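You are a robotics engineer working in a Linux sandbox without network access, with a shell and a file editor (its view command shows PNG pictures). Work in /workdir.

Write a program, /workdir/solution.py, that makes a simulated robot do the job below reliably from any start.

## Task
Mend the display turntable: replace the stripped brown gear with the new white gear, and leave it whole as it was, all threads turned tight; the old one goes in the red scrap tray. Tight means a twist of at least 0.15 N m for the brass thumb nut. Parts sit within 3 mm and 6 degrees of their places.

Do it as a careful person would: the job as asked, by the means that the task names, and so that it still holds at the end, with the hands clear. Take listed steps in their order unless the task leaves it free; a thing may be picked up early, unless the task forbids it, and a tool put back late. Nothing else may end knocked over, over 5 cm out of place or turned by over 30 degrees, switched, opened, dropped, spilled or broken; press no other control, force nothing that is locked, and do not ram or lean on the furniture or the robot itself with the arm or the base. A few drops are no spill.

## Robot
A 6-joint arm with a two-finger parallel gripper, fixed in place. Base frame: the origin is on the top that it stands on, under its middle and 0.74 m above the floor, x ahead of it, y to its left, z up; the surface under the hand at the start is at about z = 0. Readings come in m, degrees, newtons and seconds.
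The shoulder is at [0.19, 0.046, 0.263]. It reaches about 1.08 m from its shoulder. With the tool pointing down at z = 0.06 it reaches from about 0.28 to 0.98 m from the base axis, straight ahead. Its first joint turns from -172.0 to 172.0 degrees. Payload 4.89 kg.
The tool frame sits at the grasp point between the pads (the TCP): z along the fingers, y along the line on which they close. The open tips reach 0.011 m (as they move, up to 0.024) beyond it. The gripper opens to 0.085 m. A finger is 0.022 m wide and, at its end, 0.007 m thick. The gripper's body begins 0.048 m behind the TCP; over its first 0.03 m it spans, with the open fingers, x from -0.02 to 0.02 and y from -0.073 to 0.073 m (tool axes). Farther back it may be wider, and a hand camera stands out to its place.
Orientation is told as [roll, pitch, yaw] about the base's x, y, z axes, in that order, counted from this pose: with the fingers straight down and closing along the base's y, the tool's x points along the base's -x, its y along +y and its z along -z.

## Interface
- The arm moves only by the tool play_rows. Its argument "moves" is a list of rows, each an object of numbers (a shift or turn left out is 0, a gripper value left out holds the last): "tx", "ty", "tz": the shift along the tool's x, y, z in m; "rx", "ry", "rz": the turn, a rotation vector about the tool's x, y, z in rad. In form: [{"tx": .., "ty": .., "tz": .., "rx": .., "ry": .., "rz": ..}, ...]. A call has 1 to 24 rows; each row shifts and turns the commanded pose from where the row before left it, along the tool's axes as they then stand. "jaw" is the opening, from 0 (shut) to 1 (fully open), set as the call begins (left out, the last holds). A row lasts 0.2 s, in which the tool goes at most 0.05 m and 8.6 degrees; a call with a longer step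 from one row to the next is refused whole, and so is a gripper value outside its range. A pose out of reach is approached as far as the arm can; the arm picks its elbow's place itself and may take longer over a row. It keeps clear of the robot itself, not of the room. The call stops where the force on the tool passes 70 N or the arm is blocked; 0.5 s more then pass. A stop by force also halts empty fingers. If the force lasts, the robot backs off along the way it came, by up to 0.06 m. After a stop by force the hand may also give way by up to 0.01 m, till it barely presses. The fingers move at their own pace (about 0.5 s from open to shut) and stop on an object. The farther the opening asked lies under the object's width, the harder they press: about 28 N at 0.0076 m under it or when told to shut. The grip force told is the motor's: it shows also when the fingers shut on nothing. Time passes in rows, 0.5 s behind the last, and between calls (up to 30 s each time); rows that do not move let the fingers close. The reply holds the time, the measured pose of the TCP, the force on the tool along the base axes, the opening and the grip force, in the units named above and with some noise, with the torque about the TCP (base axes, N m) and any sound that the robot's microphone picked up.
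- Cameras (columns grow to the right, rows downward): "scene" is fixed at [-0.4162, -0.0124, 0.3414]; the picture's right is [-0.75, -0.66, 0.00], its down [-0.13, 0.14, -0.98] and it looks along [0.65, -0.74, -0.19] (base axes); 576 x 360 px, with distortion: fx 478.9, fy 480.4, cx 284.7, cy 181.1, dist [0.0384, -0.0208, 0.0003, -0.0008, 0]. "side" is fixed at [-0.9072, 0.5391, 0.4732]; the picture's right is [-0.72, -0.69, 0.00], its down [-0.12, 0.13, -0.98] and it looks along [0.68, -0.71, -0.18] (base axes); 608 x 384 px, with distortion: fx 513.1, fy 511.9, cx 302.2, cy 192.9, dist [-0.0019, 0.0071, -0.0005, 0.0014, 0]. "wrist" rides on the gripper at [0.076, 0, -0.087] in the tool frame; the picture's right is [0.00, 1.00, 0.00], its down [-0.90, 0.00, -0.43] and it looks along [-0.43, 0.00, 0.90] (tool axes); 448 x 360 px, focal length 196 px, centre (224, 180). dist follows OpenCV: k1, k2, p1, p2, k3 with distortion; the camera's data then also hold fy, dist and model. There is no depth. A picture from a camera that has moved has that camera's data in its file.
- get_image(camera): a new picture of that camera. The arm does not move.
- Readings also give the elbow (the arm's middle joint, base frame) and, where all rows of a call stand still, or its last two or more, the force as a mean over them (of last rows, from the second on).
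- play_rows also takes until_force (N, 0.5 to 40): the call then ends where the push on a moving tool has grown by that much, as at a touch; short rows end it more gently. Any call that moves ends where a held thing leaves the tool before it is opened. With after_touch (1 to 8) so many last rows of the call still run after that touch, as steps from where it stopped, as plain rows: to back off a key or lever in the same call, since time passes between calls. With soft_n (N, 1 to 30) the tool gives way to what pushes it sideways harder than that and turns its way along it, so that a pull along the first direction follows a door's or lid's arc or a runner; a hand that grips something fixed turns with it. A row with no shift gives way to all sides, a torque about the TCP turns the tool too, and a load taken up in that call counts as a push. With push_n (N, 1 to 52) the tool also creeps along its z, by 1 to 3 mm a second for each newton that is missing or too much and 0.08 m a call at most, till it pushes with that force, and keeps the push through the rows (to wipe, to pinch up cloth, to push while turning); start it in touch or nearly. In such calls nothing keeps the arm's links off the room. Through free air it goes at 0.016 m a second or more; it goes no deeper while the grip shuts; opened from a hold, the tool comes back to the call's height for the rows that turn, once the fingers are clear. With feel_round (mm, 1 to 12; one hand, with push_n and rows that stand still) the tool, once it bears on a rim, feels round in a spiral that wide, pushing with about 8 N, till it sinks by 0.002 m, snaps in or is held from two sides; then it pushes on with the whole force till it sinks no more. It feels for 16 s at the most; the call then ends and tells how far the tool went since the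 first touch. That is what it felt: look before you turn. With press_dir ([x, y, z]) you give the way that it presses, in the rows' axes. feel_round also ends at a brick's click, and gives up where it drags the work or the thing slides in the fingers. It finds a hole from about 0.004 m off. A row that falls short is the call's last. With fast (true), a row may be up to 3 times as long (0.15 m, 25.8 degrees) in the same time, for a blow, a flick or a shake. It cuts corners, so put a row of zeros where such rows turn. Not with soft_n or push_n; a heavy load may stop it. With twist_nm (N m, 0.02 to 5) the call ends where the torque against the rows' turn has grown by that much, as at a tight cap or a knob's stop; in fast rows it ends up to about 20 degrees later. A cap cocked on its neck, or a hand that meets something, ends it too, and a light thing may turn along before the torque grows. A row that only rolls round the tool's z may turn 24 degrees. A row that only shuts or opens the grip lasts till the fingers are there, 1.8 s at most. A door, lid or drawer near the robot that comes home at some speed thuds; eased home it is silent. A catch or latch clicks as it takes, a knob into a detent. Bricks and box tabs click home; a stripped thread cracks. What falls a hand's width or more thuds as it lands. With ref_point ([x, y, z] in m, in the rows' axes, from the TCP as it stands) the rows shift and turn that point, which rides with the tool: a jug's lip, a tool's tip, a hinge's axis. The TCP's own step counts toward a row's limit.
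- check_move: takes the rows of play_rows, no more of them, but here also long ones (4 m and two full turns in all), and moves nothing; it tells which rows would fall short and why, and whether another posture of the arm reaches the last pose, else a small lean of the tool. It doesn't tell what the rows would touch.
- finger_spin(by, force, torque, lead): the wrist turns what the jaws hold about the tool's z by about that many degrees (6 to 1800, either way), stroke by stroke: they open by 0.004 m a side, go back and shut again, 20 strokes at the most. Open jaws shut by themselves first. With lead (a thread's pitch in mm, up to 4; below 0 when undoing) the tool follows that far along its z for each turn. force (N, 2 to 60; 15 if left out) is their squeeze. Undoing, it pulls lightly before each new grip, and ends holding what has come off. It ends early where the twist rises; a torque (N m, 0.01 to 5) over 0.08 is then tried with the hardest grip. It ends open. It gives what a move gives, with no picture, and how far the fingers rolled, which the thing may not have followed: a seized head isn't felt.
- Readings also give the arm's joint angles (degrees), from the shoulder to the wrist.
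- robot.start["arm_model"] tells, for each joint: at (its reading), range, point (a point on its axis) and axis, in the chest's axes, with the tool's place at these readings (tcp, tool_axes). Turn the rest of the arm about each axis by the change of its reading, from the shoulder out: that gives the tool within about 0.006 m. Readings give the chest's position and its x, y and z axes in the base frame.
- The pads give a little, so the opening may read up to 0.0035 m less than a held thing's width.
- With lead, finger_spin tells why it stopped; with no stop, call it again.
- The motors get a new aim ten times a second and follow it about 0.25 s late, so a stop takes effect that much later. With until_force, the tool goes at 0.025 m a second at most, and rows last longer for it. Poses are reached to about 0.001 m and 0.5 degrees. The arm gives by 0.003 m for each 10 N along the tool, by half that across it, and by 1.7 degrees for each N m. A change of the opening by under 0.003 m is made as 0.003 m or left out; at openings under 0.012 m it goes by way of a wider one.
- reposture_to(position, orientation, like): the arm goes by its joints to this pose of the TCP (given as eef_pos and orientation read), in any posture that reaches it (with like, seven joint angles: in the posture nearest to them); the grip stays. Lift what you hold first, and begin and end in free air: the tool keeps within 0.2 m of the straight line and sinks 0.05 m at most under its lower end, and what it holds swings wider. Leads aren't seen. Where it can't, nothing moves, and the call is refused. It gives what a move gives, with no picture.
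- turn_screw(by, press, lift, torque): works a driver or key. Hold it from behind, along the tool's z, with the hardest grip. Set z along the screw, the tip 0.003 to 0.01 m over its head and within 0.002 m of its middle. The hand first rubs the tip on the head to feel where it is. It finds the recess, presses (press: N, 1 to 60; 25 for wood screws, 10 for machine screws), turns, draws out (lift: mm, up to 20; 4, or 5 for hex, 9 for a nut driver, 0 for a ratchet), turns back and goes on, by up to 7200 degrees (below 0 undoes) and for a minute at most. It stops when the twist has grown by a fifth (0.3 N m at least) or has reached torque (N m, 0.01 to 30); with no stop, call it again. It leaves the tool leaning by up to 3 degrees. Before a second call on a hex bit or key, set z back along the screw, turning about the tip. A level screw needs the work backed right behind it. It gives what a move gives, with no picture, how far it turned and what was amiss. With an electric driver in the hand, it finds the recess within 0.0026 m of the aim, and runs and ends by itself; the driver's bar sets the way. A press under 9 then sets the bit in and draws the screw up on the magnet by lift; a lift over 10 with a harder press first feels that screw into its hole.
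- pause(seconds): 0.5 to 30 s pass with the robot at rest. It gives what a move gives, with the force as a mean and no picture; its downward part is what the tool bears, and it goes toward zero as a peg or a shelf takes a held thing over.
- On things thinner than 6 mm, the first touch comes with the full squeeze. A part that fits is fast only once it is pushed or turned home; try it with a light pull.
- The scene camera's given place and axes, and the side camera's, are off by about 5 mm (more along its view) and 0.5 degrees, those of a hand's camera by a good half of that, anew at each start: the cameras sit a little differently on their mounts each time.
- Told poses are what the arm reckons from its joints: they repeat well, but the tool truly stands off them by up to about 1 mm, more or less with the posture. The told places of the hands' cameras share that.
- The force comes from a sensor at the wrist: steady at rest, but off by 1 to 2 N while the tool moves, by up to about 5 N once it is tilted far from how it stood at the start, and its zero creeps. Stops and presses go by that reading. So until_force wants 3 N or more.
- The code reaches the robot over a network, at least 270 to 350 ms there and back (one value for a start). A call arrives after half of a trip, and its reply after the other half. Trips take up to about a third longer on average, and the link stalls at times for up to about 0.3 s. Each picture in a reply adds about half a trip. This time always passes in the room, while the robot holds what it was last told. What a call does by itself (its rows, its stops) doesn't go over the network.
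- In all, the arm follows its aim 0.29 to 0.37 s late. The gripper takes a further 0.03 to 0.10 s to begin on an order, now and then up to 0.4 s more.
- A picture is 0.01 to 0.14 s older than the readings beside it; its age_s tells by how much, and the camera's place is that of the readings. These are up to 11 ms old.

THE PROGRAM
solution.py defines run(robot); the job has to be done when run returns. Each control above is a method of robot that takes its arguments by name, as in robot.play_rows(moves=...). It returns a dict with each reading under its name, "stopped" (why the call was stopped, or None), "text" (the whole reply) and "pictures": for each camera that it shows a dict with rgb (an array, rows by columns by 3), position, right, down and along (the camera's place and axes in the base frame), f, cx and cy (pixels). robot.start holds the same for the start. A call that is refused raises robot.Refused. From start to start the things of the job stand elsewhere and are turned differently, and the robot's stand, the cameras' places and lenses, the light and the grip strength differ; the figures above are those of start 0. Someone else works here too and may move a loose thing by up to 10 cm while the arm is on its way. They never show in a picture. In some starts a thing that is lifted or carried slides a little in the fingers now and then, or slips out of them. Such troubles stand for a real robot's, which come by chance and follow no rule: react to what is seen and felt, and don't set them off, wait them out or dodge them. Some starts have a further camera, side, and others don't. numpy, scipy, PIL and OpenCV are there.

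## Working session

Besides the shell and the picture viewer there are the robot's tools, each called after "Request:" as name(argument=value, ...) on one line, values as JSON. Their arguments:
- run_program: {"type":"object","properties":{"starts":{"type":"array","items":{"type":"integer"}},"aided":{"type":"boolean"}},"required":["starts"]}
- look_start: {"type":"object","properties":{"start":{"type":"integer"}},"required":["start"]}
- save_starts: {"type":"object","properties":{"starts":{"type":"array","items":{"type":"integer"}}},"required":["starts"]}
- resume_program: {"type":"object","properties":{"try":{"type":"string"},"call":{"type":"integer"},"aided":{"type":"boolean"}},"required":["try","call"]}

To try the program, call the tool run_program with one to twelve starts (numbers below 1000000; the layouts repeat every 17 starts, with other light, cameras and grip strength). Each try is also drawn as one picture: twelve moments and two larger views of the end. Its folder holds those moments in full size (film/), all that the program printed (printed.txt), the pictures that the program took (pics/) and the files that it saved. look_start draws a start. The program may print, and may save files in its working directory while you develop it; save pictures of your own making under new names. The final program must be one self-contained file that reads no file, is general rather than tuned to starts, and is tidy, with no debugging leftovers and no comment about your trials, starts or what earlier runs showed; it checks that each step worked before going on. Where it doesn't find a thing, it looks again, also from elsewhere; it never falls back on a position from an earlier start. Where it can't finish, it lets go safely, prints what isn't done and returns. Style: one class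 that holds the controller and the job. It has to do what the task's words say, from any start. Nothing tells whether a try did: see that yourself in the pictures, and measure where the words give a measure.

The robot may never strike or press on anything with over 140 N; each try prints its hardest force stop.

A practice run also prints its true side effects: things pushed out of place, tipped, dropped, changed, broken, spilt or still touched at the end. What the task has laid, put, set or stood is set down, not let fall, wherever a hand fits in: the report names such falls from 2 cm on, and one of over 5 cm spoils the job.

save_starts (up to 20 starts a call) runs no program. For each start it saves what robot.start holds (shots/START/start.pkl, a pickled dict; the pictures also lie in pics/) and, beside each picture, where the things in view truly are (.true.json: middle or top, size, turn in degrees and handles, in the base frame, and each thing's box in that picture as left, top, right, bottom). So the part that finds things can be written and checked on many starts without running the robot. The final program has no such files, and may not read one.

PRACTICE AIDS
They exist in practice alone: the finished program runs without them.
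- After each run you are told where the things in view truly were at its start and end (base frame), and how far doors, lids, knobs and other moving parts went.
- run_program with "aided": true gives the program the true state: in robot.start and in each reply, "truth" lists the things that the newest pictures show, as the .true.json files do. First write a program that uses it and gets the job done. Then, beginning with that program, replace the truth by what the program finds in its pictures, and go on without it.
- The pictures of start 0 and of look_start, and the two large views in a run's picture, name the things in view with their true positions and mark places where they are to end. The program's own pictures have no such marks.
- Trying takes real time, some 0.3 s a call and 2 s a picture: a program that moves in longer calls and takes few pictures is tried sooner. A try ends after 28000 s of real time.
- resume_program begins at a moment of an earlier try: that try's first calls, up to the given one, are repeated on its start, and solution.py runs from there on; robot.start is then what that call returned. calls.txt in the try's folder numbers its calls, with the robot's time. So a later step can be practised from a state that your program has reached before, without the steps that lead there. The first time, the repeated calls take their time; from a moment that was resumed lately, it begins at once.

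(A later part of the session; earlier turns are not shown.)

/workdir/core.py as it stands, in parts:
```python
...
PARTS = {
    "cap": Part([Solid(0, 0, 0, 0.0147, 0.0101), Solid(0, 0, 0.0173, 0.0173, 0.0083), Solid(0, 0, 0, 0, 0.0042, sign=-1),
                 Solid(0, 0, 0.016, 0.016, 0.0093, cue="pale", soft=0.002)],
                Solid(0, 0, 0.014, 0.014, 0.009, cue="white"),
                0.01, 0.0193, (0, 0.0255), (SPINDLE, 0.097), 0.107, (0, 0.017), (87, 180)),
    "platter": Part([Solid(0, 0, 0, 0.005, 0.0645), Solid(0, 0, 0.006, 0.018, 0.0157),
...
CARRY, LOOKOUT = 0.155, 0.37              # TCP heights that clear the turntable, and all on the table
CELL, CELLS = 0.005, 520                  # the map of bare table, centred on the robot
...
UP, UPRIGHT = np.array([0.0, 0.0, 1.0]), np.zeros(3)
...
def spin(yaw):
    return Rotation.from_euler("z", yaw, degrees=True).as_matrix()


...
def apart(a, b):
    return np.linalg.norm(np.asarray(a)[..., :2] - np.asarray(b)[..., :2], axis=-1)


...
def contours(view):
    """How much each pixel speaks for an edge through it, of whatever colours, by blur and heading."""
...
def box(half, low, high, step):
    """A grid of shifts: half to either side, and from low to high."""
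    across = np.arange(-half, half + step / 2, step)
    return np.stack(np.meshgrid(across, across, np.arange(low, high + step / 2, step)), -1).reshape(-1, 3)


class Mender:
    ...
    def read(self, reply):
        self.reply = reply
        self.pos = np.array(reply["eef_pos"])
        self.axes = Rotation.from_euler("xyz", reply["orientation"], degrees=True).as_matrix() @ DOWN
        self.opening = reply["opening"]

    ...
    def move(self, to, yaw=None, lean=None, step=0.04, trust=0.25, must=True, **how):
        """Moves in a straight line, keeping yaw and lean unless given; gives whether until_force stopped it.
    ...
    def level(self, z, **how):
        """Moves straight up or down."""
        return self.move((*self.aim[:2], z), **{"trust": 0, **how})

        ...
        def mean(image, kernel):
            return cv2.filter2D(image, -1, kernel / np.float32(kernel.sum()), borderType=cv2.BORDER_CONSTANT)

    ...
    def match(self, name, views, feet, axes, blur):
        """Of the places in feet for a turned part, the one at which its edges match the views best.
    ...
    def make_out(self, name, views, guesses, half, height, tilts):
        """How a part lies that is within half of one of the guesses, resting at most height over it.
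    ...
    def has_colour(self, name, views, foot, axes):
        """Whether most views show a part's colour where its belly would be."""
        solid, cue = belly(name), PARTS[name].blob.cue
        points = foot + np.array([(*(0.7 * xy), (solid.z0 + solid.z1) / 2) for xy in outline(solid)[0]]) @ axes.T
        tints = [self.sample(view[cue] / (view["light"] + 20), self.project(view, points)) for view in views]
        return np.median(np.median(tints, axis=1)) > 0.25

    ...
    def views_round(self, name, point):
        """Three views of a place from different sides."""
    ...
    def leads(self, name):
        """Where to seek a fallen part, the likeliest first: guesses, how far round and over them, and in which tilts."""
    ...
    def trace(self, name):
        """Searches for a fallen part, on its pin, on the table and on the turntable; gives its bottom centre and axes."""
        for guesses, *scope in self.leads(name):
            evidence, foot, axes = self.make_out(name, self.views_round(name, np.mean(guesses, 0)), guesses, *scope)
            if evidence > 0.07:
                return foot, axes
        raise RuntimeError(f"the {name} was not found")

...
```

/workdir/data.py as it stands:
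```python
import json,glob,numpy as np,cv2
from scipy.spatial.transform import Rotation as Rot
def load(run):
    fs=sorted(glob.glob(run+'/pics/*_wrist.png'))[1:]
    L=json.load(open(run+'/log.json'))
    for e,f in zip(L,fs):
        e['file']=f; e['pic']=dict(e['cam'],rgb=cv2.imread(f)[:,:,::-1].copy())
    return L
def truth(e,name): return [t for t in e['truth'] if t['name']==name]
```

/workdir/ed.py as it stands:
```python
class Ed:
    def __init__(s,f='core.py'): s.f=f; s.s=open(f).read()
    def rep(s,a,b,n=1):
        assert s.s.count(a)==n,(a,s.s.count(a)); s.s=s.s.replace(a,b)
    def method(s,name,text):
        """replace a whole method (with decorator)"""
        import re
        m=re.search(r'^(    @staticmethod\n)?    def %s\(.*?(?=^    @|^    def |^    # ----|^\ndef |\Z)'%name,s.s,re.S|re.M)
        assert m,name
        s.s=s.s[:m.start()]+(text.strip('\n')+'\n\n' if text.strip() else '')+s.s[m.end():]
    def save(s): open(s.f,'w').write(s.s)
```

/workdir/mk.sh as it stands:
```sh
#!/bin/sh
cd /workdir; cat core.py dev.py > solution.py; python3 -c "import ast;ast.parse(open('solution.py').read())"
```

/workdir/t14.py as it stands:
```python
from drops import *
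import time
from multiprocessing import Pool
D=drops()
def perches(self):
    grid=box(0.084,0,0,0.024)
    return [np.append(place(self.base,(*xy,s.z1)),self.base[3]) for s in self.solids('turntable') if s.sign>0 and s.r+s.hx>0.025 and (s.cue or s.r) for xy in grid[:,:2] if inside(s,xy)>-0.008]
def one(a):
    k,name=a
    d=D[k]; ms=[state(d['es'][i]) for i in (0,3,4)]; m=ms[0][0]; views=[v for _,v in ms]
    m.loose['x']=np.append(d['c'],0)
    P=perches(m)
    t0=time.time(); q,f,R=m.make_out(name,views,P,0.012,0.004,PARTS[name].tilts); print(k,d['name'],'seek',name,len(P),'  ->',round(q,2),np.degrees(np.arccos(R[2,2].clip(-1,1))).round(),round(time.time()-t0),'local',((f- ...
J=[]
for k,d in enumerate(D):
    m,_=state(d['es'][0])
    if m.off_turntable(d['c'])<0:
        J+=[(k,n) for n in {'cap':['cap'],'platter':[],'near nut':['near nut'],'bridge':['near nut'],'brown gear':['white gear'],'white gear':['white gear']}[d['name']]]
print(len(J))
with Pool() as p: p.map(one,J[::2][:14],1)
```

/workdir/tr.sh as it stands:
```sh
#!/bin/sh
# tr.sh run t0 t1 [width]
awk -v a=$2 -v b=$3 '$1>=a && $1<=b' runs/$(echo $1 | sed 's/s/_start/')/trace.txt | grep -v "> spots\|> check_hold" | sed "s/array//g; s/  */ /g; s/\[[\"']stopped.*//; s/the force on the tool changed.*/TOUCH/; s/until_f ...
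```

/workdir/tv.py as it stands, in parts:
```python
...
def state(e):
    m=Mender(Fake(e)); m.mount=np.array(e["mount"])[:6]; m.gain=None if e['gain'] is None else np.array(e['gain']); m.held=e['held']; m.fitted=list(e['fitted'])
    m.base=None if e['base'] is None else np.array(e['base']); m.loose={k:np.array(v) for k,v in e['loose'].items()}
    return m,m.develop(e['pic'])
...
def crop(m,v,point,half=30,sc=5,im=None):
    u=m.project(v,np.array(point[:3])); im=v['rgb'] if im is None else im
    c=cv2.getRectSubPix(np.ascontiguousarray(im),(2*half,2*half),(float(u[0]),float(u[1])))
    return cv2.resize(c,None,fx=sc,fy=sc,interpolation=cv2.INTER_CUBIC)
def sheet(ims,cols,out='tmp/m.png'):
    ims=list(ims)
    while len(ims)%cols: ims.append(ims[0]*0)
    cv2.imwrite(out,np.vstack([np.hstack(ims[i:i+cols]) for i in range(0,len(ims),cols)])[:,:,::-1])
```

Request:
run_program(starts=[32,33,34,35], aided=true)

```text
start 32: the program ran to its end; ended at 25 s after 19 calls; force stops 0; side effects: none; picture: runs/019_start32/film.png
truly, at the start (base frame, m): turntable base middle [0.209, -0.512, 0.054], turned -30.0 degrees; large blue gear middle [0.195, -0.503, 0.053], turned -30.0 degrees; new white gear middle [0.333, -0.217, 0.014], turned 133.0 degrees; red gear bridge middle [0.209, -0.512, 0.061], turned -30.0 degrees; turntable platter middle [0.195, -0.503, 0.087], turned -30.0 degrees; brass thumb nut middle [0.145, -0.474, 0.066], turned -30.0 degrees; brass thumb nut middle [0.273, -0.549, 0.066], turned -30.0 degrees; white spindle cap middle [0.195, -0.503, 0.106], turned -30.0 degrees; stripped brown gear middle [0.24, -0.528, 0.039], turned -30.0 degrees; red scrap tray top [0.27, -0.72, 0.004], turned -94.0 degrees
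truly, at the end (base frame, m): turntable base middle [0.209, -0.512, 0.054], turned -30.0 degrees; large blue gear middle [0.195, -0.503, 0.053], turned -30.0 degrees; new white gear middle [0.333, -0.217, 0.014], turned 133.0 degrees; red gear bridge middle [0.209, -0.512, 0.061], turned -30.0 degrees; turntable platter middle [0.195, -0.503, 0.087], turned -30.0 degrees; brass thumb nut middle [0.145, -0.474, 0.066], turned -30.0 degrees; brass thumb nut middle [0.273, -0.549, 0.066], turned -30.0 degrees; white spindle cap middle [0.195, -0.503, 0.106], turned -30.0 degrees; stripped brown gear middle [0.24, -0.528, 0.039], turned -30.0 degrees; red scrap tray top [0.27, -0.72, 0.004], turned -94.0 degrees
t=5  Trouble: the arm did not get to [ 0.278 -0.396  0.37 ]: out of reach.
t=10  Trouble: the arm did not get to [ 0.278 -0.396  0.37 ]: out of reach.
t=15  Trouble: the arm did not get to [ 0.278 -0.396  0.37 ]: out of reach.
t=20  Trouble: the arm did not get to [ 0.278 -0.396  0.37 ]: out of reach.
t=24  Trouble: the arm did not get to [ 0.278 -0.396  0.37 ]: out of reach.
Traceback (most recent call last):
  File "solution.py", line 1163, in run
    try: m.run(); print('finished t=%.0f'%m.reply['t'])
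         ~~~~~^^
  File "solution.py", line 1185, in experiment
    s.attempt(s.survey); rng=np.random.default_rng(int(abs(s.base[0])*1e5))
                                                           ~~~~~~^^^
TypeError: 'NoneType' object is not subscriptable

start 33: the program ran to its end; ended at 2165 s after 1170 calls; force stops 0; side effects: none; picture: runs/019_start33/film.png
truly, at the start (base frame, m): turntable base middle [0.308, -0.521, 0.054], turned -96.0 degrees; large blue gear middle [0.309, -0.505, 0.053], turned -96.0 degrees; new white gear middle [0.273, -0.26, 0.014], turned -126.0 degrees; red gear bridge middle [0.308, -0.521, 0.061], turned -96.0 degrees; turntable platter middle [0.309, -0.505, 0.087], turned -96.0 degrees; brass thumb nut middle [0.315, -0.447, 0.066], turned -96.0 degrees; brass thumb nut middle [0.3, -0.594, 0.066], turned -96.0 degrees; white spindle cap middle [0.309, -0.505, 0.106], turned -96.0 degrees; stripped brown gear middle [0.306, -0.555, 0.039], turned -96.0 degrees; red scrap tray top [0.341, -0.784, 0.004], turned -75.0 degrees; turntable leaflet middle [0.56, -0.483, 0.133], turned -85.0 degrees; blue spares tray middle [0.295, -0.232, 0.006], turned -82.0 degrees
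truly, at the end (base frame, m): turntable base middle [0.308, -0.519, 0.054], turned -96.0 degrees; large blue gear middle [0.309, -0.503, 0.053], turned -96.0 degrees; new white gear middle [0.125, -0.546, 0.01], turned -175.0 degrees; red gear bridge middle [0.308, -0.519, 0.061], turned -96.0 degrees; turntable platter middle [0.14, -0.671, 0.009], turned -96.0 degrees; brass thumb nut middle [0.304, -0.451, 0.068], turned 94.0 degrees; brass thumb nut middle [0.3, -0.592, 0.066], turned -96.0 degrees; white spindle cap middle [0.154, -0.475, 0.009], turned -60.0 degrees; stripped brown gear middle [0.306, -0.553, 0.039], turned -96.0 degrees; red scrap tray top [0.341, -0.784, 0.004], turned -75.0 degrees; red scrap tray middle [0.341, -0.784, 0.011], turned -75.0 degrees; turntable leaflet middle [0.56, -0.483, 0.133], turned -85.0 degrees; yellow duster middle [0.243, -1.026, 0.016], its own corners [[0.288, -0.993, 0.001], [0.353, -1.08, 0.001], [0.149, -0.986, 0.005], [0.131, -0.953, 0.011]], 24% lying open; blue spares tray middle [0.295, -0.232, 0.006], turned -82.0 degrees

cap lean t=86: [cap q0.17 z11 tilt87 true[87]] t=137 take_off cap <the arm did not get to [ 0.139 -0.502  0.029]: out of reach> [cap q0.15 z9 tilt82 true[87]] [cap q0.32 z18 tilt180 true[180]] [cap q0.14 z11 tilt92 true[90]] [cap q0.18 z1 tilt0 true[0]] OK 269s
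cap beside t=383: [cap q-0.11 z94 tilt0 true[]] [cap q0.02 z7 tilt82 true[]] [cap q0.03 z6 tilt87 true[]] [cap q0.19 z101 tilt180 true[180]] [cap q0.12 z11 tilt92 true[90]] [cap q0.16 z1 tilt0 true[0]] OK 244s
white gear lean t=666: [white gear q0.20 z0 tilt0 true[0]] OK 25s
white gear lean t=722: [white gear q0.22 z21 tilt136 true[132]] [white gear q0.23 z0 tilt0 true[0]] OK 95s
platter flat t=874: [platter q0.16 z-4 tilt0 true[0]] OK 23s
near nut lean t=1103: [near nut q0.11 z16 tilt180 true[180]] t=1176 take_off near nut <the near nut slipped out of the fingers> [near nut q0.08 z14 tilt180 true[]] [near nut q0.08 z14 tilt90 true[90]] [near nut q0.23 z0 tilt0 true[0]] OK 276s
near nut lean t=1410: [near nut q0.09 z0 tilt0 true[0]] OK 24s
near nut beside t=1462: [near nut q0.04 z64 tilt41 true[30]] [near nut q-0.07 z14 tilt90 true[]] t=1726 take_off near nut <the near nut was not found> [near nut q0.03 z64 tilt41 true[30]] t=1945 take_off near nut <the near nut was not found> [near nut q0.05 z64 tilt41 true[30]] t=2165 take_off near nut <the near nut was not found> finished t=2165

start 34: the program ran to its end; ended at 1317 s after 844 calls; force stops 0; side effects: none; picture: runs/019_start34/film.png
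truly, at the start (base frame, m): turntable base middle [0.161, -0.61, 0.054], turned -121.0 degrees; large blue gear middle [0.17, -0.596, 0.053], turned -121.0 degrees; new white gear middle [0.285, -0.42, 0.014], turned -150.0 degrees; red gear bridge middle [0.161, -0.61, 0.061], turned -121.0 degrees; turntable platter middle [0.17, -0.596, 0.087], turned -121.0 degrees; brass thumb nut middle [0.2, -0.547, 0.066], turned -121.0 degrees; brass thumb nut middle [0.123, -0.673, 0.066], turned -121.0 degrees; white spindle cap middle [0.17, -0.596, 0.106], turned -121.0 degrees; stripped brown gear middle [0.144, -0.64, 0.039], turned -121.0 degrees; red scrap tray top [0.311, -0.934, 0.004], turned -76.0 degrees; blue spares tray middle [0.31, -0.391, 0.006], turned -66.0 degrees
truly, at the end (base frame, m): turntable base middle [0.162, -0.608, 0.054], turned -121.0 degrees; large blue gear middle [0.17, -0.594, 0.053], turned -121.0 degrees; new white gear middle [0.38, -0.591, 0.01], turned -120.0 degrees; red gear bridge middle [0.162, -0.608, 0.061], turned -121.0 degrees; turntable platter middle [0.063, -0.79, 0.009], turned -121.0 degrees; brass thumb nut middle [0.309, -0.698, 0.007], turned -67.0 degrees; brass thumb nut middle [0.124, -0.671, 0.066], turned -121.0 degrees; white spindle cap middle [0.253, -0.791, 0.009], turned -179.0 degrees; stripped brown gear middle [0.145, -0.638, 0.039], turned -121.0 degrees; red scrap tray top [0.311, -0.934, 0.004], turned -76.0 degrees; turntable leaflet middle [0.544, -0.662, 0.133], turned -85.0 degrees; red scrap tray middle [0.311, -0.934, 0.011], turned -76.0 degrees; blue spares tray middle [0.31, -0.391, 0.006], turned -66.0 degrees; folded blue t-shirt middle [0.356, -0.844, -0.321], turned -89.0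 degrees; folded blue t-shirt middle [0.373, -0.839, -0.341], turned -91.0 degrees; moon base middle [0.213, -0.402, -0.242], turned 0.0 degrees

cap lean t=90: [cap q0.45 z18 tilt180 true[180]] [cap q0.24 z11 tilt87 true[87]] [cap q0.26 z2 tilt0 true[0]] OK 177s
cap beside t=295: [cap q-0.09 z94 tilt0 true[]] [cap q0.43 z19 tilt180 true[180]] [cap q0.28 z11 tilt87 true[87]] [cap q0.25 z1 tilt0 true[0]] OK 189s
white gear lean t=523: [white gear q0.31 z0 tilt0 true[0]] OK 25s
white gear lean t=584: [white gear q0.33 z2 tilt0 true[0]] OK 25s
platter flat t=666: [platter q0.18 z-2 tilt0 true[0]] OK 20s
near nut lean t=894: [near nut q0.20 z16 tilt180 true[180]] [near nut q0.16 z13 tilt90 true[90]] [near nut q0.24 z0 tilt0 true[0]] OK 200s
near nut lean t=1125: [near nut q0.25 z0 tilt0 true[0]] OK 25s
near nut beside t=1178: [near nut q0.18 z30 tilt0 true[16]] [near nut q0.25 z0 tilt0 true[0]] OK 136sfinished t=1314

start 35: the program ran to its end; ended at 1350 s after 707 calls; force stops 0; side effects: none; picture: runs/019_start35/film.png
truly, at the start (base frame, m): turntable base middle [0.287, -0.618, 0.054], turned -132.0 degrees; large blue gear middle [0.297, -0.606, 0.053], turned -132.0 degrees; new white gear middle [0.311, -0.338, 0.014], turned -178.0 degrees; red gear bridge middle [0.287, -0.618, 0.061], turned -132.0 degrees; turntable platter middle [0.297, -0.606, 0.087], turned -132.0 degrees; brass thumb nut middle [0.336, -0.563, 0.066], turned -132.0 degrees; brass thumb nut middle [0.237, -0.673, 0.066], turned -132.0 degrees; white spindle cap middle [0.297, -0.606, 0.106], turned -132.0 degrees; stripped brown gear middle [0.265, -0.645, 0.039], turned -132.0 degrees; red scrap tray top [0.27, -0.87, 0.004], turned -85.0 degrees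; blue t-shirt middle [0.287, -0.092, 0.046], its own corners (two of the hem, then the upper outer ends) [[0.293, -0.065, 0.046], [0.195, -0.104, 0.001], [0.272, -0.066, 0.001], [0.353, -0.207, 0.001]], the middle of its top edge [0.277, -0.123, 0.008], 12% lying open; blue spares tray middle [0.339, -0.364, 0.006], turned -90.0 degrees
truly, at the end (base frame, m): turntable base middle [0.288, -0.618, 0.054], turned -132.0 degrees; large blue gear middle [0.298, -0.606, 0.053], turned -132.0 degrees; new white gear middle [0.195, -0.453, 0.01], turned -1.0 degrees; red gear bridge middle [0.288, -0.618, 0.061], turned -132.0 degrees; turntable platter middle [0.11, -0.744, 0.009], turned -131.0 degrees; brass thumb nut middle [0.395, -0.439, 0.013], turned -149.0 degrees; brass thumb nut middle [0.238, -0.673, 0.066], turned -132.0 degrees; white spindle cap middle [0.106, -0.53, 0.009], turned -98.0 degrees; stripped brown gear middle [0.266, -0.645, 0.039], turned -132.0 degrees; red scrap tray top [0.27, -0.87, 0.004], turned -85.0 degrees; red scrap tray middle [0.27, -0.87, 0.011], turned -85.0 degrees; turntable leaflet middle [0.521, -0.68, 0.133], turned -91.0 degrees; blue spares tray middle [0.339, -0.364, 0.006], turned -90.0 degrees

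cap lean t=89: [cap q0.21 z11 tilt87 true[87]] [cap q0.27 z0 tilt0 true[0]] OK 90s
cap beside t=205: [cap q-0.10 z100 tilt0 true[]] [cap q0.23 z12 tilt92 true[90]] [cap q0.30 z0 tilt0 true[0]] OK 110s
white gear lean t=345: [white gear q0.26 z2 tilt0 true[0]] OK 24s
white gear lean t=407: [white gear q0.19 z0 tilt0 true[0]] OK 24s
platter flat t=499: [platter q0.18 z-2 tilt0 true[0]] OK 20s
near nut lean t=722: [near nut q0.22 z15 tilt180 true[180]] [near nut q0.13 z15 tilt90 true[90]] [near nut q0.29 z0 tilt0 true[0]] OK 168s
near nut lean t=920: t=1072 take_off near nut <the near nut was not found> [near nut q-0.02 z11 tilt85 true[0]] t=1222 take_off near nut <the near nut was not found> t=1350 take_off near nut <the near nut was not found> finished t=1350
```

```bash
cd /workdir && head -5 runs/019_start32/trace.txt | cut -c1-600; echo; ./tr.sh 019s33 118 140 330 | grep -v "look #" | tail -7; echo;  ./tr.sh 019s33 1140 1178 170 | grep -v "look #" | tail -12; echo; ./tr.sh 019s35 918 945 200; grep -c . runs/019_start35/trace.txt; ./tr.sh 019s33 1462 1490 150 | grep "look #"
```

```text
    0.0  > survey
    2.1   . 1 {'jaw': 0.0} -0.1559 -0.7597 0.3093 | 0.0 0.0 0.1 F 0.3 0.3 0.2 Mz 0.01 op 0.0  
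    3.4   . 2 {} -0.1561 -0.76 0.3694 | 0.0 0.0 0.1 F 0.2 -0.1 0.4 Mz 0.0 op 0.0  
    4.6   . 15 {} -0.1382 -0.7448 0.3697 | 0.0 0.0 0.1 F -0.4 -0.3 0.0 Mz 0.0 op 0.0  ["out of reach, approached as far as the arm can: row 1 (row 1: the arm would meet the robot's body; short by 0.014 m and 0.0 degrees)"]
    4.6   !!! the arm did not get to [ 0.278 -0.396  0.37 ]: out of reach

 126.6 > grasp cap [ 0.139 -0.5024 0.0288] 79.0433 [14.7266 -2.851 -0. ] 0.0202
 128.4 . 1 {jaw: 0.379} 0.1388 -0.5025 0.1549 | 0.4 -14.9 78.3 F -0.4 0.7 0.1 Mz -0.04 op 0.0323 
 134.0 . 22 {uf: 8} 0.1402 -0.5014 0.0477 | 0.4 -14.9 78.3 F 0.0 0.5 0.4 Mz -0.01 op 0.0323 
 136.8 . 5 {uf: 5} 0.141 -0.5016 0.0368 | 0.4 -14.9 78.3 F -0.1 1.0 0.6 Mz -0.03 op 0.0323 [out of reach, approached as far as the arm can: row 4 (row 4: joint 6 at its end (1 is at the shoulder); short by 0.005 m and 1.0 degrees)]
 136.8 !!! the arm did not get to [ 0.139 -0.502 0.029]: out of reach
 136.8 > clear_hand
 138.2 . 1 {jaw: 0.521} 0.1411 -0.5016 0.0367 | 0.4 -14.9 78.8 F -0.8 1.0 0.6 Mz -0.04 op 0.0446 

 1144.0 . 22 {uf: 8} 0.1643 -0.3411 0.0492 | -0.1 -35.1 159.1 F 1.0 1.2 0.2 Mz 0.09 op 0.036 
 1146.2 . 6 {uf: 5} 0.1642 -0.341 0.0292 | -0.1 -35.1 159.1 F 0.2 1.6 0.7 Mz 0.1 op 0.036 
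 1147.6 . 1 {jaw: 0.0} 0.1644 -0.3412 0.0297 | -0.1 -35.1 159.1 F 0.5 0.7 2.2 Mz 0.09 op 0.0244 
 1150.0 . 7 {uf: 10} 0.1642 -0.3406 0.0595 | -0.1 -35.1 159.1 F -0.2 1.9 -1.3 Mz 0.07 op 0.0241 
 1150.0 = 55
 1150.0 > parking_spot near nut 55
 1150.0 = [[0.065, -0.58], -119.326]
 1150.0 > lay_down [ 0.065 -0.58 ] -119.3258
 1175.7 . 3 {} 0.164 -0.3408 0.0674 | -0.1 -35.0 159.1 F 0.0 1.2 0.6 Mz 0.01 op 0.0 stopped in row 1: the held thing left the tool; the commande 
 1175.7 !!! the near nut slipped out of the fingers
 1175.7 > clear_hand
 1177.1 . 1 {jaw: 0.141} 0.164 -0.3408 0.0675 | -0.1 -35.1 159.1 F -0.2 1.2 0.5 Mz 0.02 op 0.0119 

 919.5 . 1 {jaw: 1.0} 0.0802 -0.5948 0.1105 | 0.2 38.6 -131.7 F -1.7 2.6 0.3 Mz -0.23 op 0.0849 [heard: thud]
 919.5 > clear_hand
 920.7 . 1 {jaw: 1.0} 0.0802 -0.5948 0.1105 | 0.2 38.6 -131.7 F -1.2 2.1 0.0 Mz -0.16 op 0.0849 
 923.4 . 9 {uf: 12} 0.0802 -0.5951 0.1552 | -0.1 -0.1 -131.8 F 0.3 0.8 -0.4 Mz -0.03 op 0.0851 
 923.4 > retrieve near nut
 923.4 > trace near nut
 925.2 . 1 {jaw: 0.0} 0.0801 -0.5954 0.1547 | -0.1 -0.1 -131.8 F 0.7 0.3 -0.7 Mz -0.01 op 0.0 
 927.2 . 5 {} 0.0803 -0.5954 0.1996 | 0.2 0.2 -97.3 F 0.2 0.7 -1.1 Mz -0.02 op 0.0 
 927.2 look #76 leads/trace/retrieve
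 927.2 = [(([ 0.282, -0.717, 0. , 0. ]), 0.35), (([ 0.105, -0.534, 0. , 0. ]), 0.32), (([ 0.193, -0.461, 0. , 0. ]), 0.25)]
 931.5 . 14 {} 0.2884 -0.6188 0.3693 | 0.0 0.5 10.0 F -0.1 0.5 -0.1 Mz -0.02 op 0.0 
 931.5 look #77 lookout/leads/trace
 931.5 = [(([ 0.103, -0.532, 0. , 0. ]), 0.4), (([ 0.396, -0.438, 0. , 0. ]), 0.27)]
 935.5 . 12 {} 0.2883 -0.619 0.369 | 0.0 0.2 -80.2 F 0.7 0.1 -0.5 Mz -0.01 op 0.0 
 935.5 look #78 lookout/leads/trace
 935.5 = [(([ 0.102, -0.532, 0. , 0. ]), 0.46), (([ 0.231, -0.696, 0. , 0. ]), 0.33), (([ 0.397, -0.439, 0. , 0. ]), 0.27), (([ 0.195, -0.454, 0. , 0. ]), 0.2)]
 939.6 . 12 {} 0.2882 -0.6189 0.3691 | -0.1 0.2 -170.0 F 0.5 0.4 -0.6 Mz 0.0 op 0.0 
 939.6 look #79 lookout/leads/trace
 939.6 = [(([ 0.102, -0.531, 0. , 0. ]), 0.39), (([ 0.216, -0.69 , 0. , 0. ]), 0.3), (([ 0.394, -0.438, 0. , 0. ]), 0.23), (([ 0.148, -1.113, 0. , 0. ]), 0.22)]
 943.9 . 12 {} 0.2881 -0.619 0.3684 | 0.0 0.2 -80.1 F 0.5 0.6 -0.8 Mz -0.01 op 0.0 
1099
 1469.4 look #110 views_round/trace/retrieve
 1473.4 look #111 views_round/trace/retrieve
 1477.4 look #112 views_round/trace/retrieve
 1484.3 look #113 leads/trace/retrieve
 1488.2 look #114 lookout/leads/trace
```

```bash
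cd /workdir && python3 - <<'EOF'
from tv import *
ims=[]
L=load('runs/019_start33')
for i in (110,111,112):
    m,v=state(L[i]); ims.append(cv2.resize(crop(m,v,(0.304,-0.451,0.068),40,5),(300,300)))
L=load('runs/019_start35')
m,v=state(L[77]); ims.append(cv2.resize(crop(m,v,(0.395,-0.439,0.013),50,5),(300,300)))
print([t for t in L[77]['truth'] if 'nut' in t['name']])
im=cv2.imread('runs/019_start32/pics/000_scene.png')[:,:,::-1]
f=cv2.imread('runs/019_start32/film.png')[:,:,::-1]
top=np.hstack(ims); 
cv2.imwrite('tmp/m.png',np.vstack([top,cv2.resize(f[600:],(1200,375))])[:,:,::-1])
EOF
python3 - <<'EOF'
import json,glob,pickle
for f in sorted(glob.glob('/workdir/shots/*/start.pkl'),key=lambda f:int(f.split('/')[-2])):
    s=pickle.load(open(f,'rb')); print(f.split('/')[-2],s['eef_pos'],s['orientation'][2],[round(j) for j in s['joint angles']])
EOF
for f in /workdir/runs/01[6-9]_start*/trace.txt; do echo -n "$(echo $f | sed 's/.*start//; s/.trace.*//'): $(sed -n 2,3p $f | grep -o "} [-0-9. ]*|" | head -1 | tr -d '}|');  "; done
```

```text
[{'name': 'brass thumb nut', 'centre': [0.395, -0.439, 0.013], 'size': [0.025, 0.025, 0.014], 'yaw': -149.0, 'tilt': 90, 'foot_top_z': [-0.001, 0.026]}, {'name': 'brass thumb nut', 'centre': [0.238, -0.673, 0.066], 'size': [0.025, 0.025, 0.014], 'yaw': -132.0, 'tilt': 0, 'foot_top_z': [0.059, 0.073]}]
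0 [0.3162, -0.3258, 0.353] 0.1 [-71, -12, 0, 115, 102, 90, -71]
1 [0.4165, -0.2102, 0.2882] 0.0 [-49, -10, 0, 122, 113, 90, -49]
2 [0.0303, -0.4525, 0.2851] 0.0 [-111, -3, 0, 117, 114, 90, -111]
3 [0.173, -0.4674, 0.3628] -0.1 [-93, -3, 0, 105, 102, 90, -92]
4 [0.5253, 0.1361, 0.3411] 0.0 [0, -2, 0, 107, 106, 90, 0]
5 [0.1378, -0.4158, 0.3895] 0.0 [-98, -12, 0, 109, 97, 90, -98]
6 [0.0178, -0.5301, 0.3051] 0.0 [-109, 6, 0, 104, 111, 90, -109]
7 [0.0604, -0.5136, 0.3289] 0.3 [-105, 3, 0, 104, 107, 90, -105]
8 [0.2689, -0.4282, 0.3866] 0.0 [-80, -4, 0, 103, 99, 90, -80]
9 [-0.0489, -0.5684, 0.3119] 0.0 [-114, 12, 0, 96, 109, 90, -114]
10 [0.3882, -0.3244, 0.3584] 0.0 [-62, -6, 0, 108, 103, 90, -62]
11 [-0.0946, -0.7705, 0.263] 0.0 [-111, 43, 0, 58, 100, 90, -111]
12 [0.3272, -0.3878, 0.3161] 0.1 [-72, -2, 0, 112, 109, 90, -72]
13 [0.5929, -0.1757, 0.2864] 0.0 [-32, 11, 0, 101, 113, 90, -32]
14 [0.4701, -0.2599, 0.3132] 0.0 [-48, 0, 0, 110, 110, 90, -48]
15 [0.1718, -0.5855, 0.374] 0.0 [-92, 13, 0, 86, 99, 90, -92]
16 [0.0589, -0.4507, 0.2845] 0.0 [-108, -4, 0, 118, 114, 90, -108]
10:  0.388 -0.3245 0.3583 ;  11:  -0.0948 -0.7705 0.2629 ;  12:  0.327 -0.388 0.316 ;  13:  0.5929 -0.1756 0.2863 ;  14:  0.4702 -0.2599 0.3131 ;  15:  0.1718 -0.5855 0.3739 ;  16:  0.0589 -0.4507 0.2844 ;  17:  0.454 -0.4179 0.3914 ;  18:  0.1006 -0.6163 0.3278 ;  19:  0.3594 -0.3546 0.3719 ;  20:  0.5992 -0.0267 0.3528 ;  9:  -0.0492 -0.5684 0.3118 ;  21:  0.3 0.5289 0.3568 ;  22:  0.018 -0.4833 0.3277 ;  23:  0.3208 -0.5072 0.3289 ;  24:  0.0425 -0.574 0.3258 ;  25:  -0.0838 -0.7712 0.2845 ;  27:  0.0223 -0.5498 0.3658 ;  28:  0.1669 -0.5547 0.3251 ;  29:  0.431 -0.3583 0.3013 ;  30:  0.3814 0.3526 0.3922 ;  31:  0.1664 -0.4829 0.2843 ;  32:  -0.1559 -0.7597 0.3093 ;  33:  0.4379 -0.2557 0.3391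 ;  34:  0.2578 -0.4279 0.351 ;  35:  0.4611 -0.2312 0.3719 ;  
```

View /workdir/tmp/m.png

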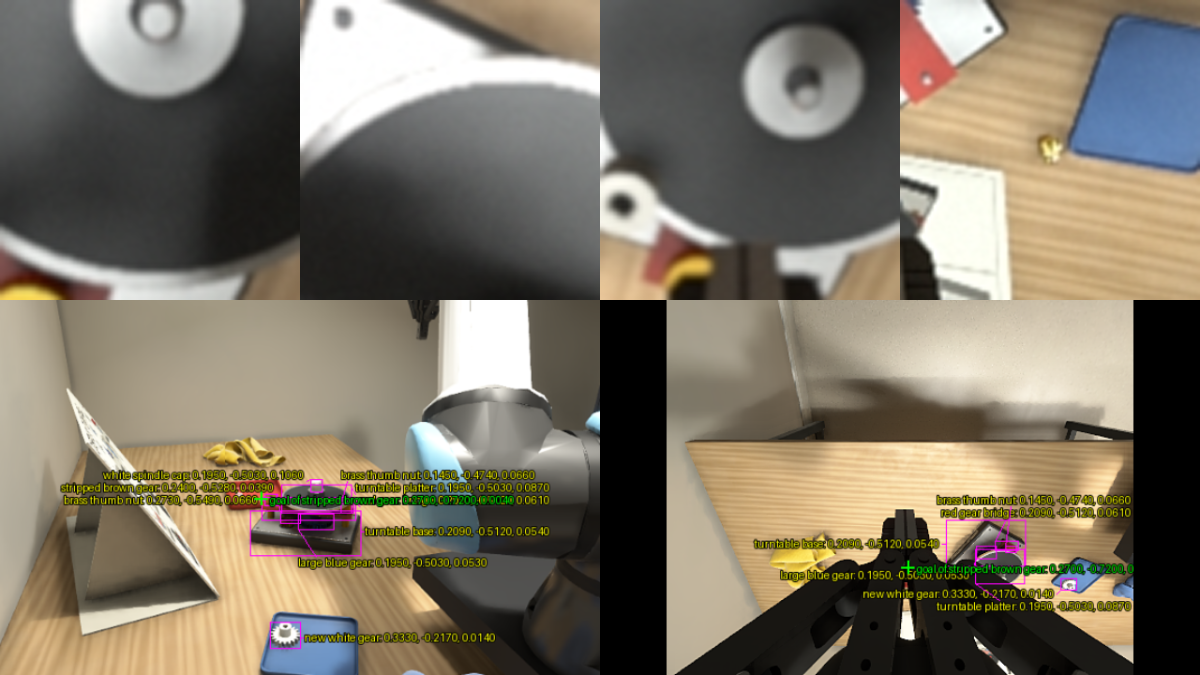

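```bash
cd /workdir && ls runs/019_start33/pics | sed -n '1,4p;100,103p' && sed -i "s|fs=sorted(glob.glob(run+'/pics/\*_wrist.png'))\[1:\]|fs=sorted(glob.glob(run+'/pics/*_wrist.png'),key=lambda f:int(f.split('/')[-1].split('_')[0]))[1:]|" data.py && cat > t18.py <<'EOF'
from tv import *
import re,sys
ims=[]
for r in (33,34,35):
    L=load(f'runs/019_start{r}'); T=open(f'runs/019_start{r}/trace.txt').read().split('\n'); last=None
    for l in T:
        if 'look #' in l: last=int(re.search(r'#(\d+)',l).group(1))
        if 'make_out near nut' in l and 'q ' in l or 'make_out cap' in l and r==33:
            name='near nut' if 'nut' in l else 'cap'
            n=int(l.split(name)[1].split()[0]); f=np.array(re.search(r'q -?[\d.]+ \[(.*?)\]',l).group(1).split(),float)
            ms=[state(L[i]) for i in (last-2,last-1,last)]; m=ms[0][0]; views=[dict(v,contours=contours(v)) for _,v in ms]
            tilt=float(re.search(r'tilt (\d+)',l).group(1))
            g=np.array([*f[:2],0.059 if 0.05<f[2]<0.07 else 0.084 if f[2]>0.08 else 0,0])
            q,foot,R=m.make_out(name,views,[g],0.01,0.008,PARTS[name].tilts)
            if foot is None: print(r,name,'none'); continue
            ev=[m.match(name,views,foot+box(0.001,-0.001,0.001,0.0005),R,b)[1] for b in (0,1,2)]
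            print(r,name,'tilt',round(np.degrees(np.arccos(R[2,2].clip(-1,1)))),np.round(ev,2),l.split('TRUE')[1][-8:])
            if r==33 and name=='near nut' and len(ims)<12:
                for v in views: ims.append(cv2.resize(crop(m,v,foot+R[:,2]*.007,24,5),(200,200)))
sheet(ims,6)
EOF
python3 t18.py
```

```text
000_scene.json
000_scene.png
000_side.json
000_side.png
1095_wrist.png
1099_wrist.json
1099_wrist.png
1101_wrist.json
33 cap tilt 87 [0.14 0.31 0.4 ] 1], 87)]
33 cap tilt 87 [0.18 0.31 0.43] 1], 87)]
33 cap tilt 180 [0.32 0.52 0.46] ], 180)]
33 cap tilt 82 [0.14 0.28 0.35] 1], 90)]
33 cap tilt 0 [0.18 0.33 0.42] 09], 0)]
33 cap tilt 180 [-0.02  0.08  0.13]  []
33 cap tilt 82 [0.   0.13 0.27]  []
33 cap tilt 87 [0.02 0.12 0.17]  []
33 cap tilt 180 [0.19 0.31 0.3 ] ], 180)]
33 cap tilt 82 [0.13 0.27 0.34] 1], 90)]
33 cap tilt 0 [0.16 0.3  0.41] 09], 0)]
33 near nut tilt 180 [0.1  0.2  0.14] ], 180)]
33 near nut tilt 180 [0.08 0.19 0.15]  []
33 near nut tilt 90 [0.09 0.21 0.2 ] 2], 90)]
33 near nut tilt 0 [0.23 0.42 0.48] 07], 0)]
33 near nut tilt 0 [0.09 0.3  0.35] 07], 0)]
33 near nut tilt 41 [0.07 0.21 0.25] 8], 30)]
33 near nut tilt 90 [-0.07  0.04  0.09]  []
33 near nut tilt 41 [0.06 0.21 0.26] 8], 30)]
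33 near nut tilt 41 [0.08 0.23 0.27] 8], 30)]
34 near nut tilt 180 [0.2  0.3  0.24] ], 180)]
34 near nut tilt 90 [0.16 0.26 0.22] 3], 90)]
34 near nut tilt 0 [0.24 0.41 0.45] 07], 0)]
34 near nut tilt 0 [0.24 0.42 0.47] 07], 0)]
34 near nut tilt 49 [-0.02  0.06  0.08] 7], 16)]
34 near nut tilt 0 [0.25 0.41 0.45] 07], 0)]
35 near nut tilt 180 [0.23 0.31 0.25] ], 180)]
35 near nut tilt 90 [0.12 0.3  0.35] 3], 90)]
35 near nut tilt 0 [0.29 0.48 0.48] 07], 0)]
35 near nut tilt 95 [-0.07 -0.02  0.03] 66], 0)]
```

View /workdir/tmp/m.png

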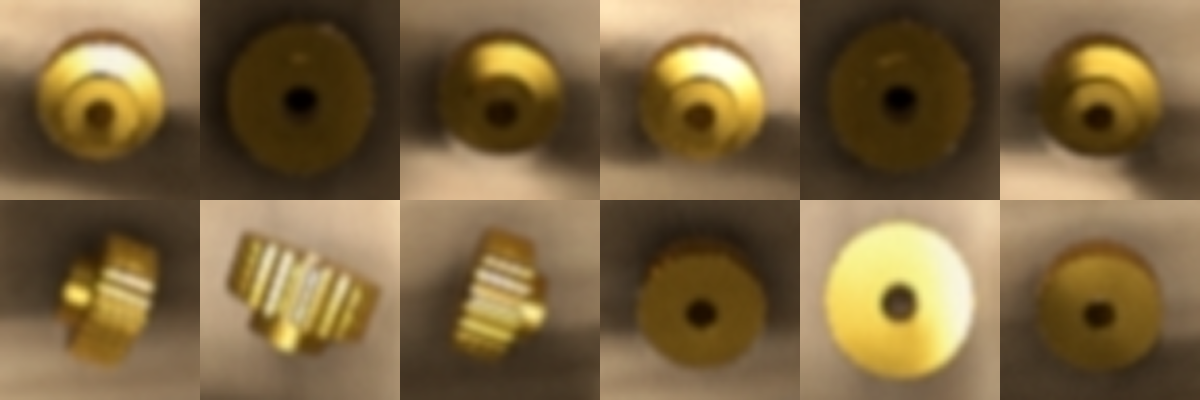

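```bash
cd /workdir && python3 - <<'EOF'
from ed import Ed
e=Ed()
e.rep('''        found = [m for m in found if self.has_colour(name, views, *m[2:])]
        return max(found, key=lambda m: m[0])[1:] if found else (0, None, None)
''','''        for _, _, foot, axes in sorted(found, key=lambda m: -m[0]):
            if self.has_colour(name, views, foot, axes):
                return self.match(name, views, foot + box(0.0005, -0.001, 0.001, 0.0005), axes, 1)[1], foot, axes
        return 0, None, None
''')
e.rep("if evidence > 0.07:","if evidence > 0.15:")
e.rep("apart(spot, last) < 0.3","apart(spot, last) < 0.5")
e.method('facing','''
    @staticmethod
    def facing(point):
        """The yaw at which the wrist is in the middle of its range over a point."""
        return np.degrees(np.arctan2(point[1], point[0]) - np.arcsin(ARM_OFFSET / max(np.hypot(*point[:2]), 0.3)))
''')
e.rep("CELL, CELLS =","ARM_OFFSET = 0.19                         # of the tool from the plane in which the first joint faces\nCELL, CELLS =")
e.rep("-168, 168)","-166, 166)")
e.method('travel','''
    def travel(self, to, yaw, z=CARRY, lean=UPRIGHT, must=True):
        """Goes over a point at height z, rising clear of the turntable first."""
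        clear = max(CARRY, min(z, self.aim[2]))
        if self.aim[2] < clear - 0.01:
            self.level(clear, must=must)
        if self.reply["joint angles"][0] < -105 and apart(to, self.aim) > 0.15:   # swing clear of the stand's post
            self.move(spin(10) @ self.aim, must=False)
        self.move((*to[:2], max(z, CARRY)), yaw, lean, must=must)
        if z < CARRY:
            self.move((*to[:2], z), must=must)
''')
e.rep('''        self.level(LOOKOUT)
        self.move((*middle, LOOKOUT))
''','''        self.level(LOOKOUT, must=False)
        self.travel(middle, self.yaw, LOOKOUT, must=False)
''')
e.save()
EOF
sed -i 's/J\[::2\]\[:14\]/J[1::2]/' t14.py; sed -i "s/    t0=time.time(); q,f,R=m.make_out(name,views,P,0.012,0.004,PARTS\[name\].tilts); print/    t0=time.time(); q,f,R=m.make_out(name,views,P,0.012,0.004,PARTS[name].tilts)\n    if f is None: print(k,name,'none'); return\n    print/" t14.py; OMP_NUM_THREADS=1 python3 t14.py; cat > t19.py <<'EOF'
from tv import *
import re,sys
from multiprocessing import Pool
def one(r):
    L=load(f'runs/018_start{r}'); T=open(f'runs/018_start{r}/trace.txt').read().split('\n'); last=None; out=[]; dense=0
    for l in T:
        if 'look #' in l: last=int(re.search(r'#(\d+)',l).group(1))
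        if 'make_out brown gear' in l:
            name='brown gear'; n=int(l.split(name)[1].split()[0]); g=np.array(re.search(r'\[(.*?)\]',l).group(1).split(),float)
            ms=[state(L[i]) for i in (last-2,last-1,last)]; m=ms[0][0]; views=[v for _,v in ms]
            if n>1:
                dense+=1
                if dense>1: continue
            q,foot,R=m.make_out(name,views,[g],0.008,0.006,PARTS[name].tilts) if n==1 else m.make_out(name,views,m.perches(name),0.012,0.004,PARTS[name].tilts)
            out.append(('T' if 'TRUE []' not in l else 'D' if n>1 else 'f')+('%.2f'%q if foot is not None else '-'))
    print(r,*out)
with Pool() as p: p.map(one,(28,30,31),1)
EOF
OMP_NUM_THREADS=1 python3 t19.py
```

```text
15
1 cap seek cap 102   -> 0.08 92.0 34 local [-75. -22.  43.]
20 near nut seek near nut 74   -> 0.25 85.0 53 local [-98.   7.  36.]
33 bridge seek near nut 58   -> 0.14 85.0 42 local [92.  0. 46.]
37 brown gear seek white gear 58   -> 0.17 85.0 50 local [68. 60. 42.]
39 cap seek cap 102   -> 0.0 180.0 33 local [76. 56. 45.]
65 cap seek cap 102   -> -0.02 0.0 30 local [-15.  12.  84.]
52 brown gear seek white gear 58   -> 0.16 95.0 49 local [53. 59. 49.]
30 T0.13
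31 T0.08 T0.17 T0.15 T0.17
28 T0.07 D- f- f- f- f- f- T0.08 f- f- f- f- f- f- f- f- f- f- T0.08 f- f- f- f- f- f- T0.06 f- f- f- f-
```

```bash
cd /workdir && python3 - <<'EOF'
from ed import Ed
e=Ed()
e.rep('''        for _, _, foot, axes in sorted(found, key=lambda m: -m[0]):
            if self.has_colour(name, views, foot, axes):
                return self.match(name, views, foot + box(0.0005, -0.001, 0.001, 0.0005), axes, 1)[1], foot, axes
        return 0, None, None
''','''        found = [m for m in found if self.has_colour(name, views, *m[2:])]
        return max(found, key=lambda m: m[0])[1:] if found else (0, None, None)
''')
e.method('trace','''
    def trace(self, name):
        """Searches for a fallen part on its pin, the table and the turntable; gives its bottom centre and axes."""
        best = (0, None, None)
        for guesses, *scope in self.leads(name):
            views = self.views_round(name, np.mean(guesses, 0))
            best = max(best, self.make_out(name, views, guesses, *scope), key=lambda m: m[0])
            if best[0] > 0.075:
                break
        if best[0] < 0.02:
            raise RuntimeError(f"the {name} was not found")
        return best[1:]
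''')
e.save()
EOF
./mk.sh; cp core.py tmp/core_020.py
```

```text
(no output)
```

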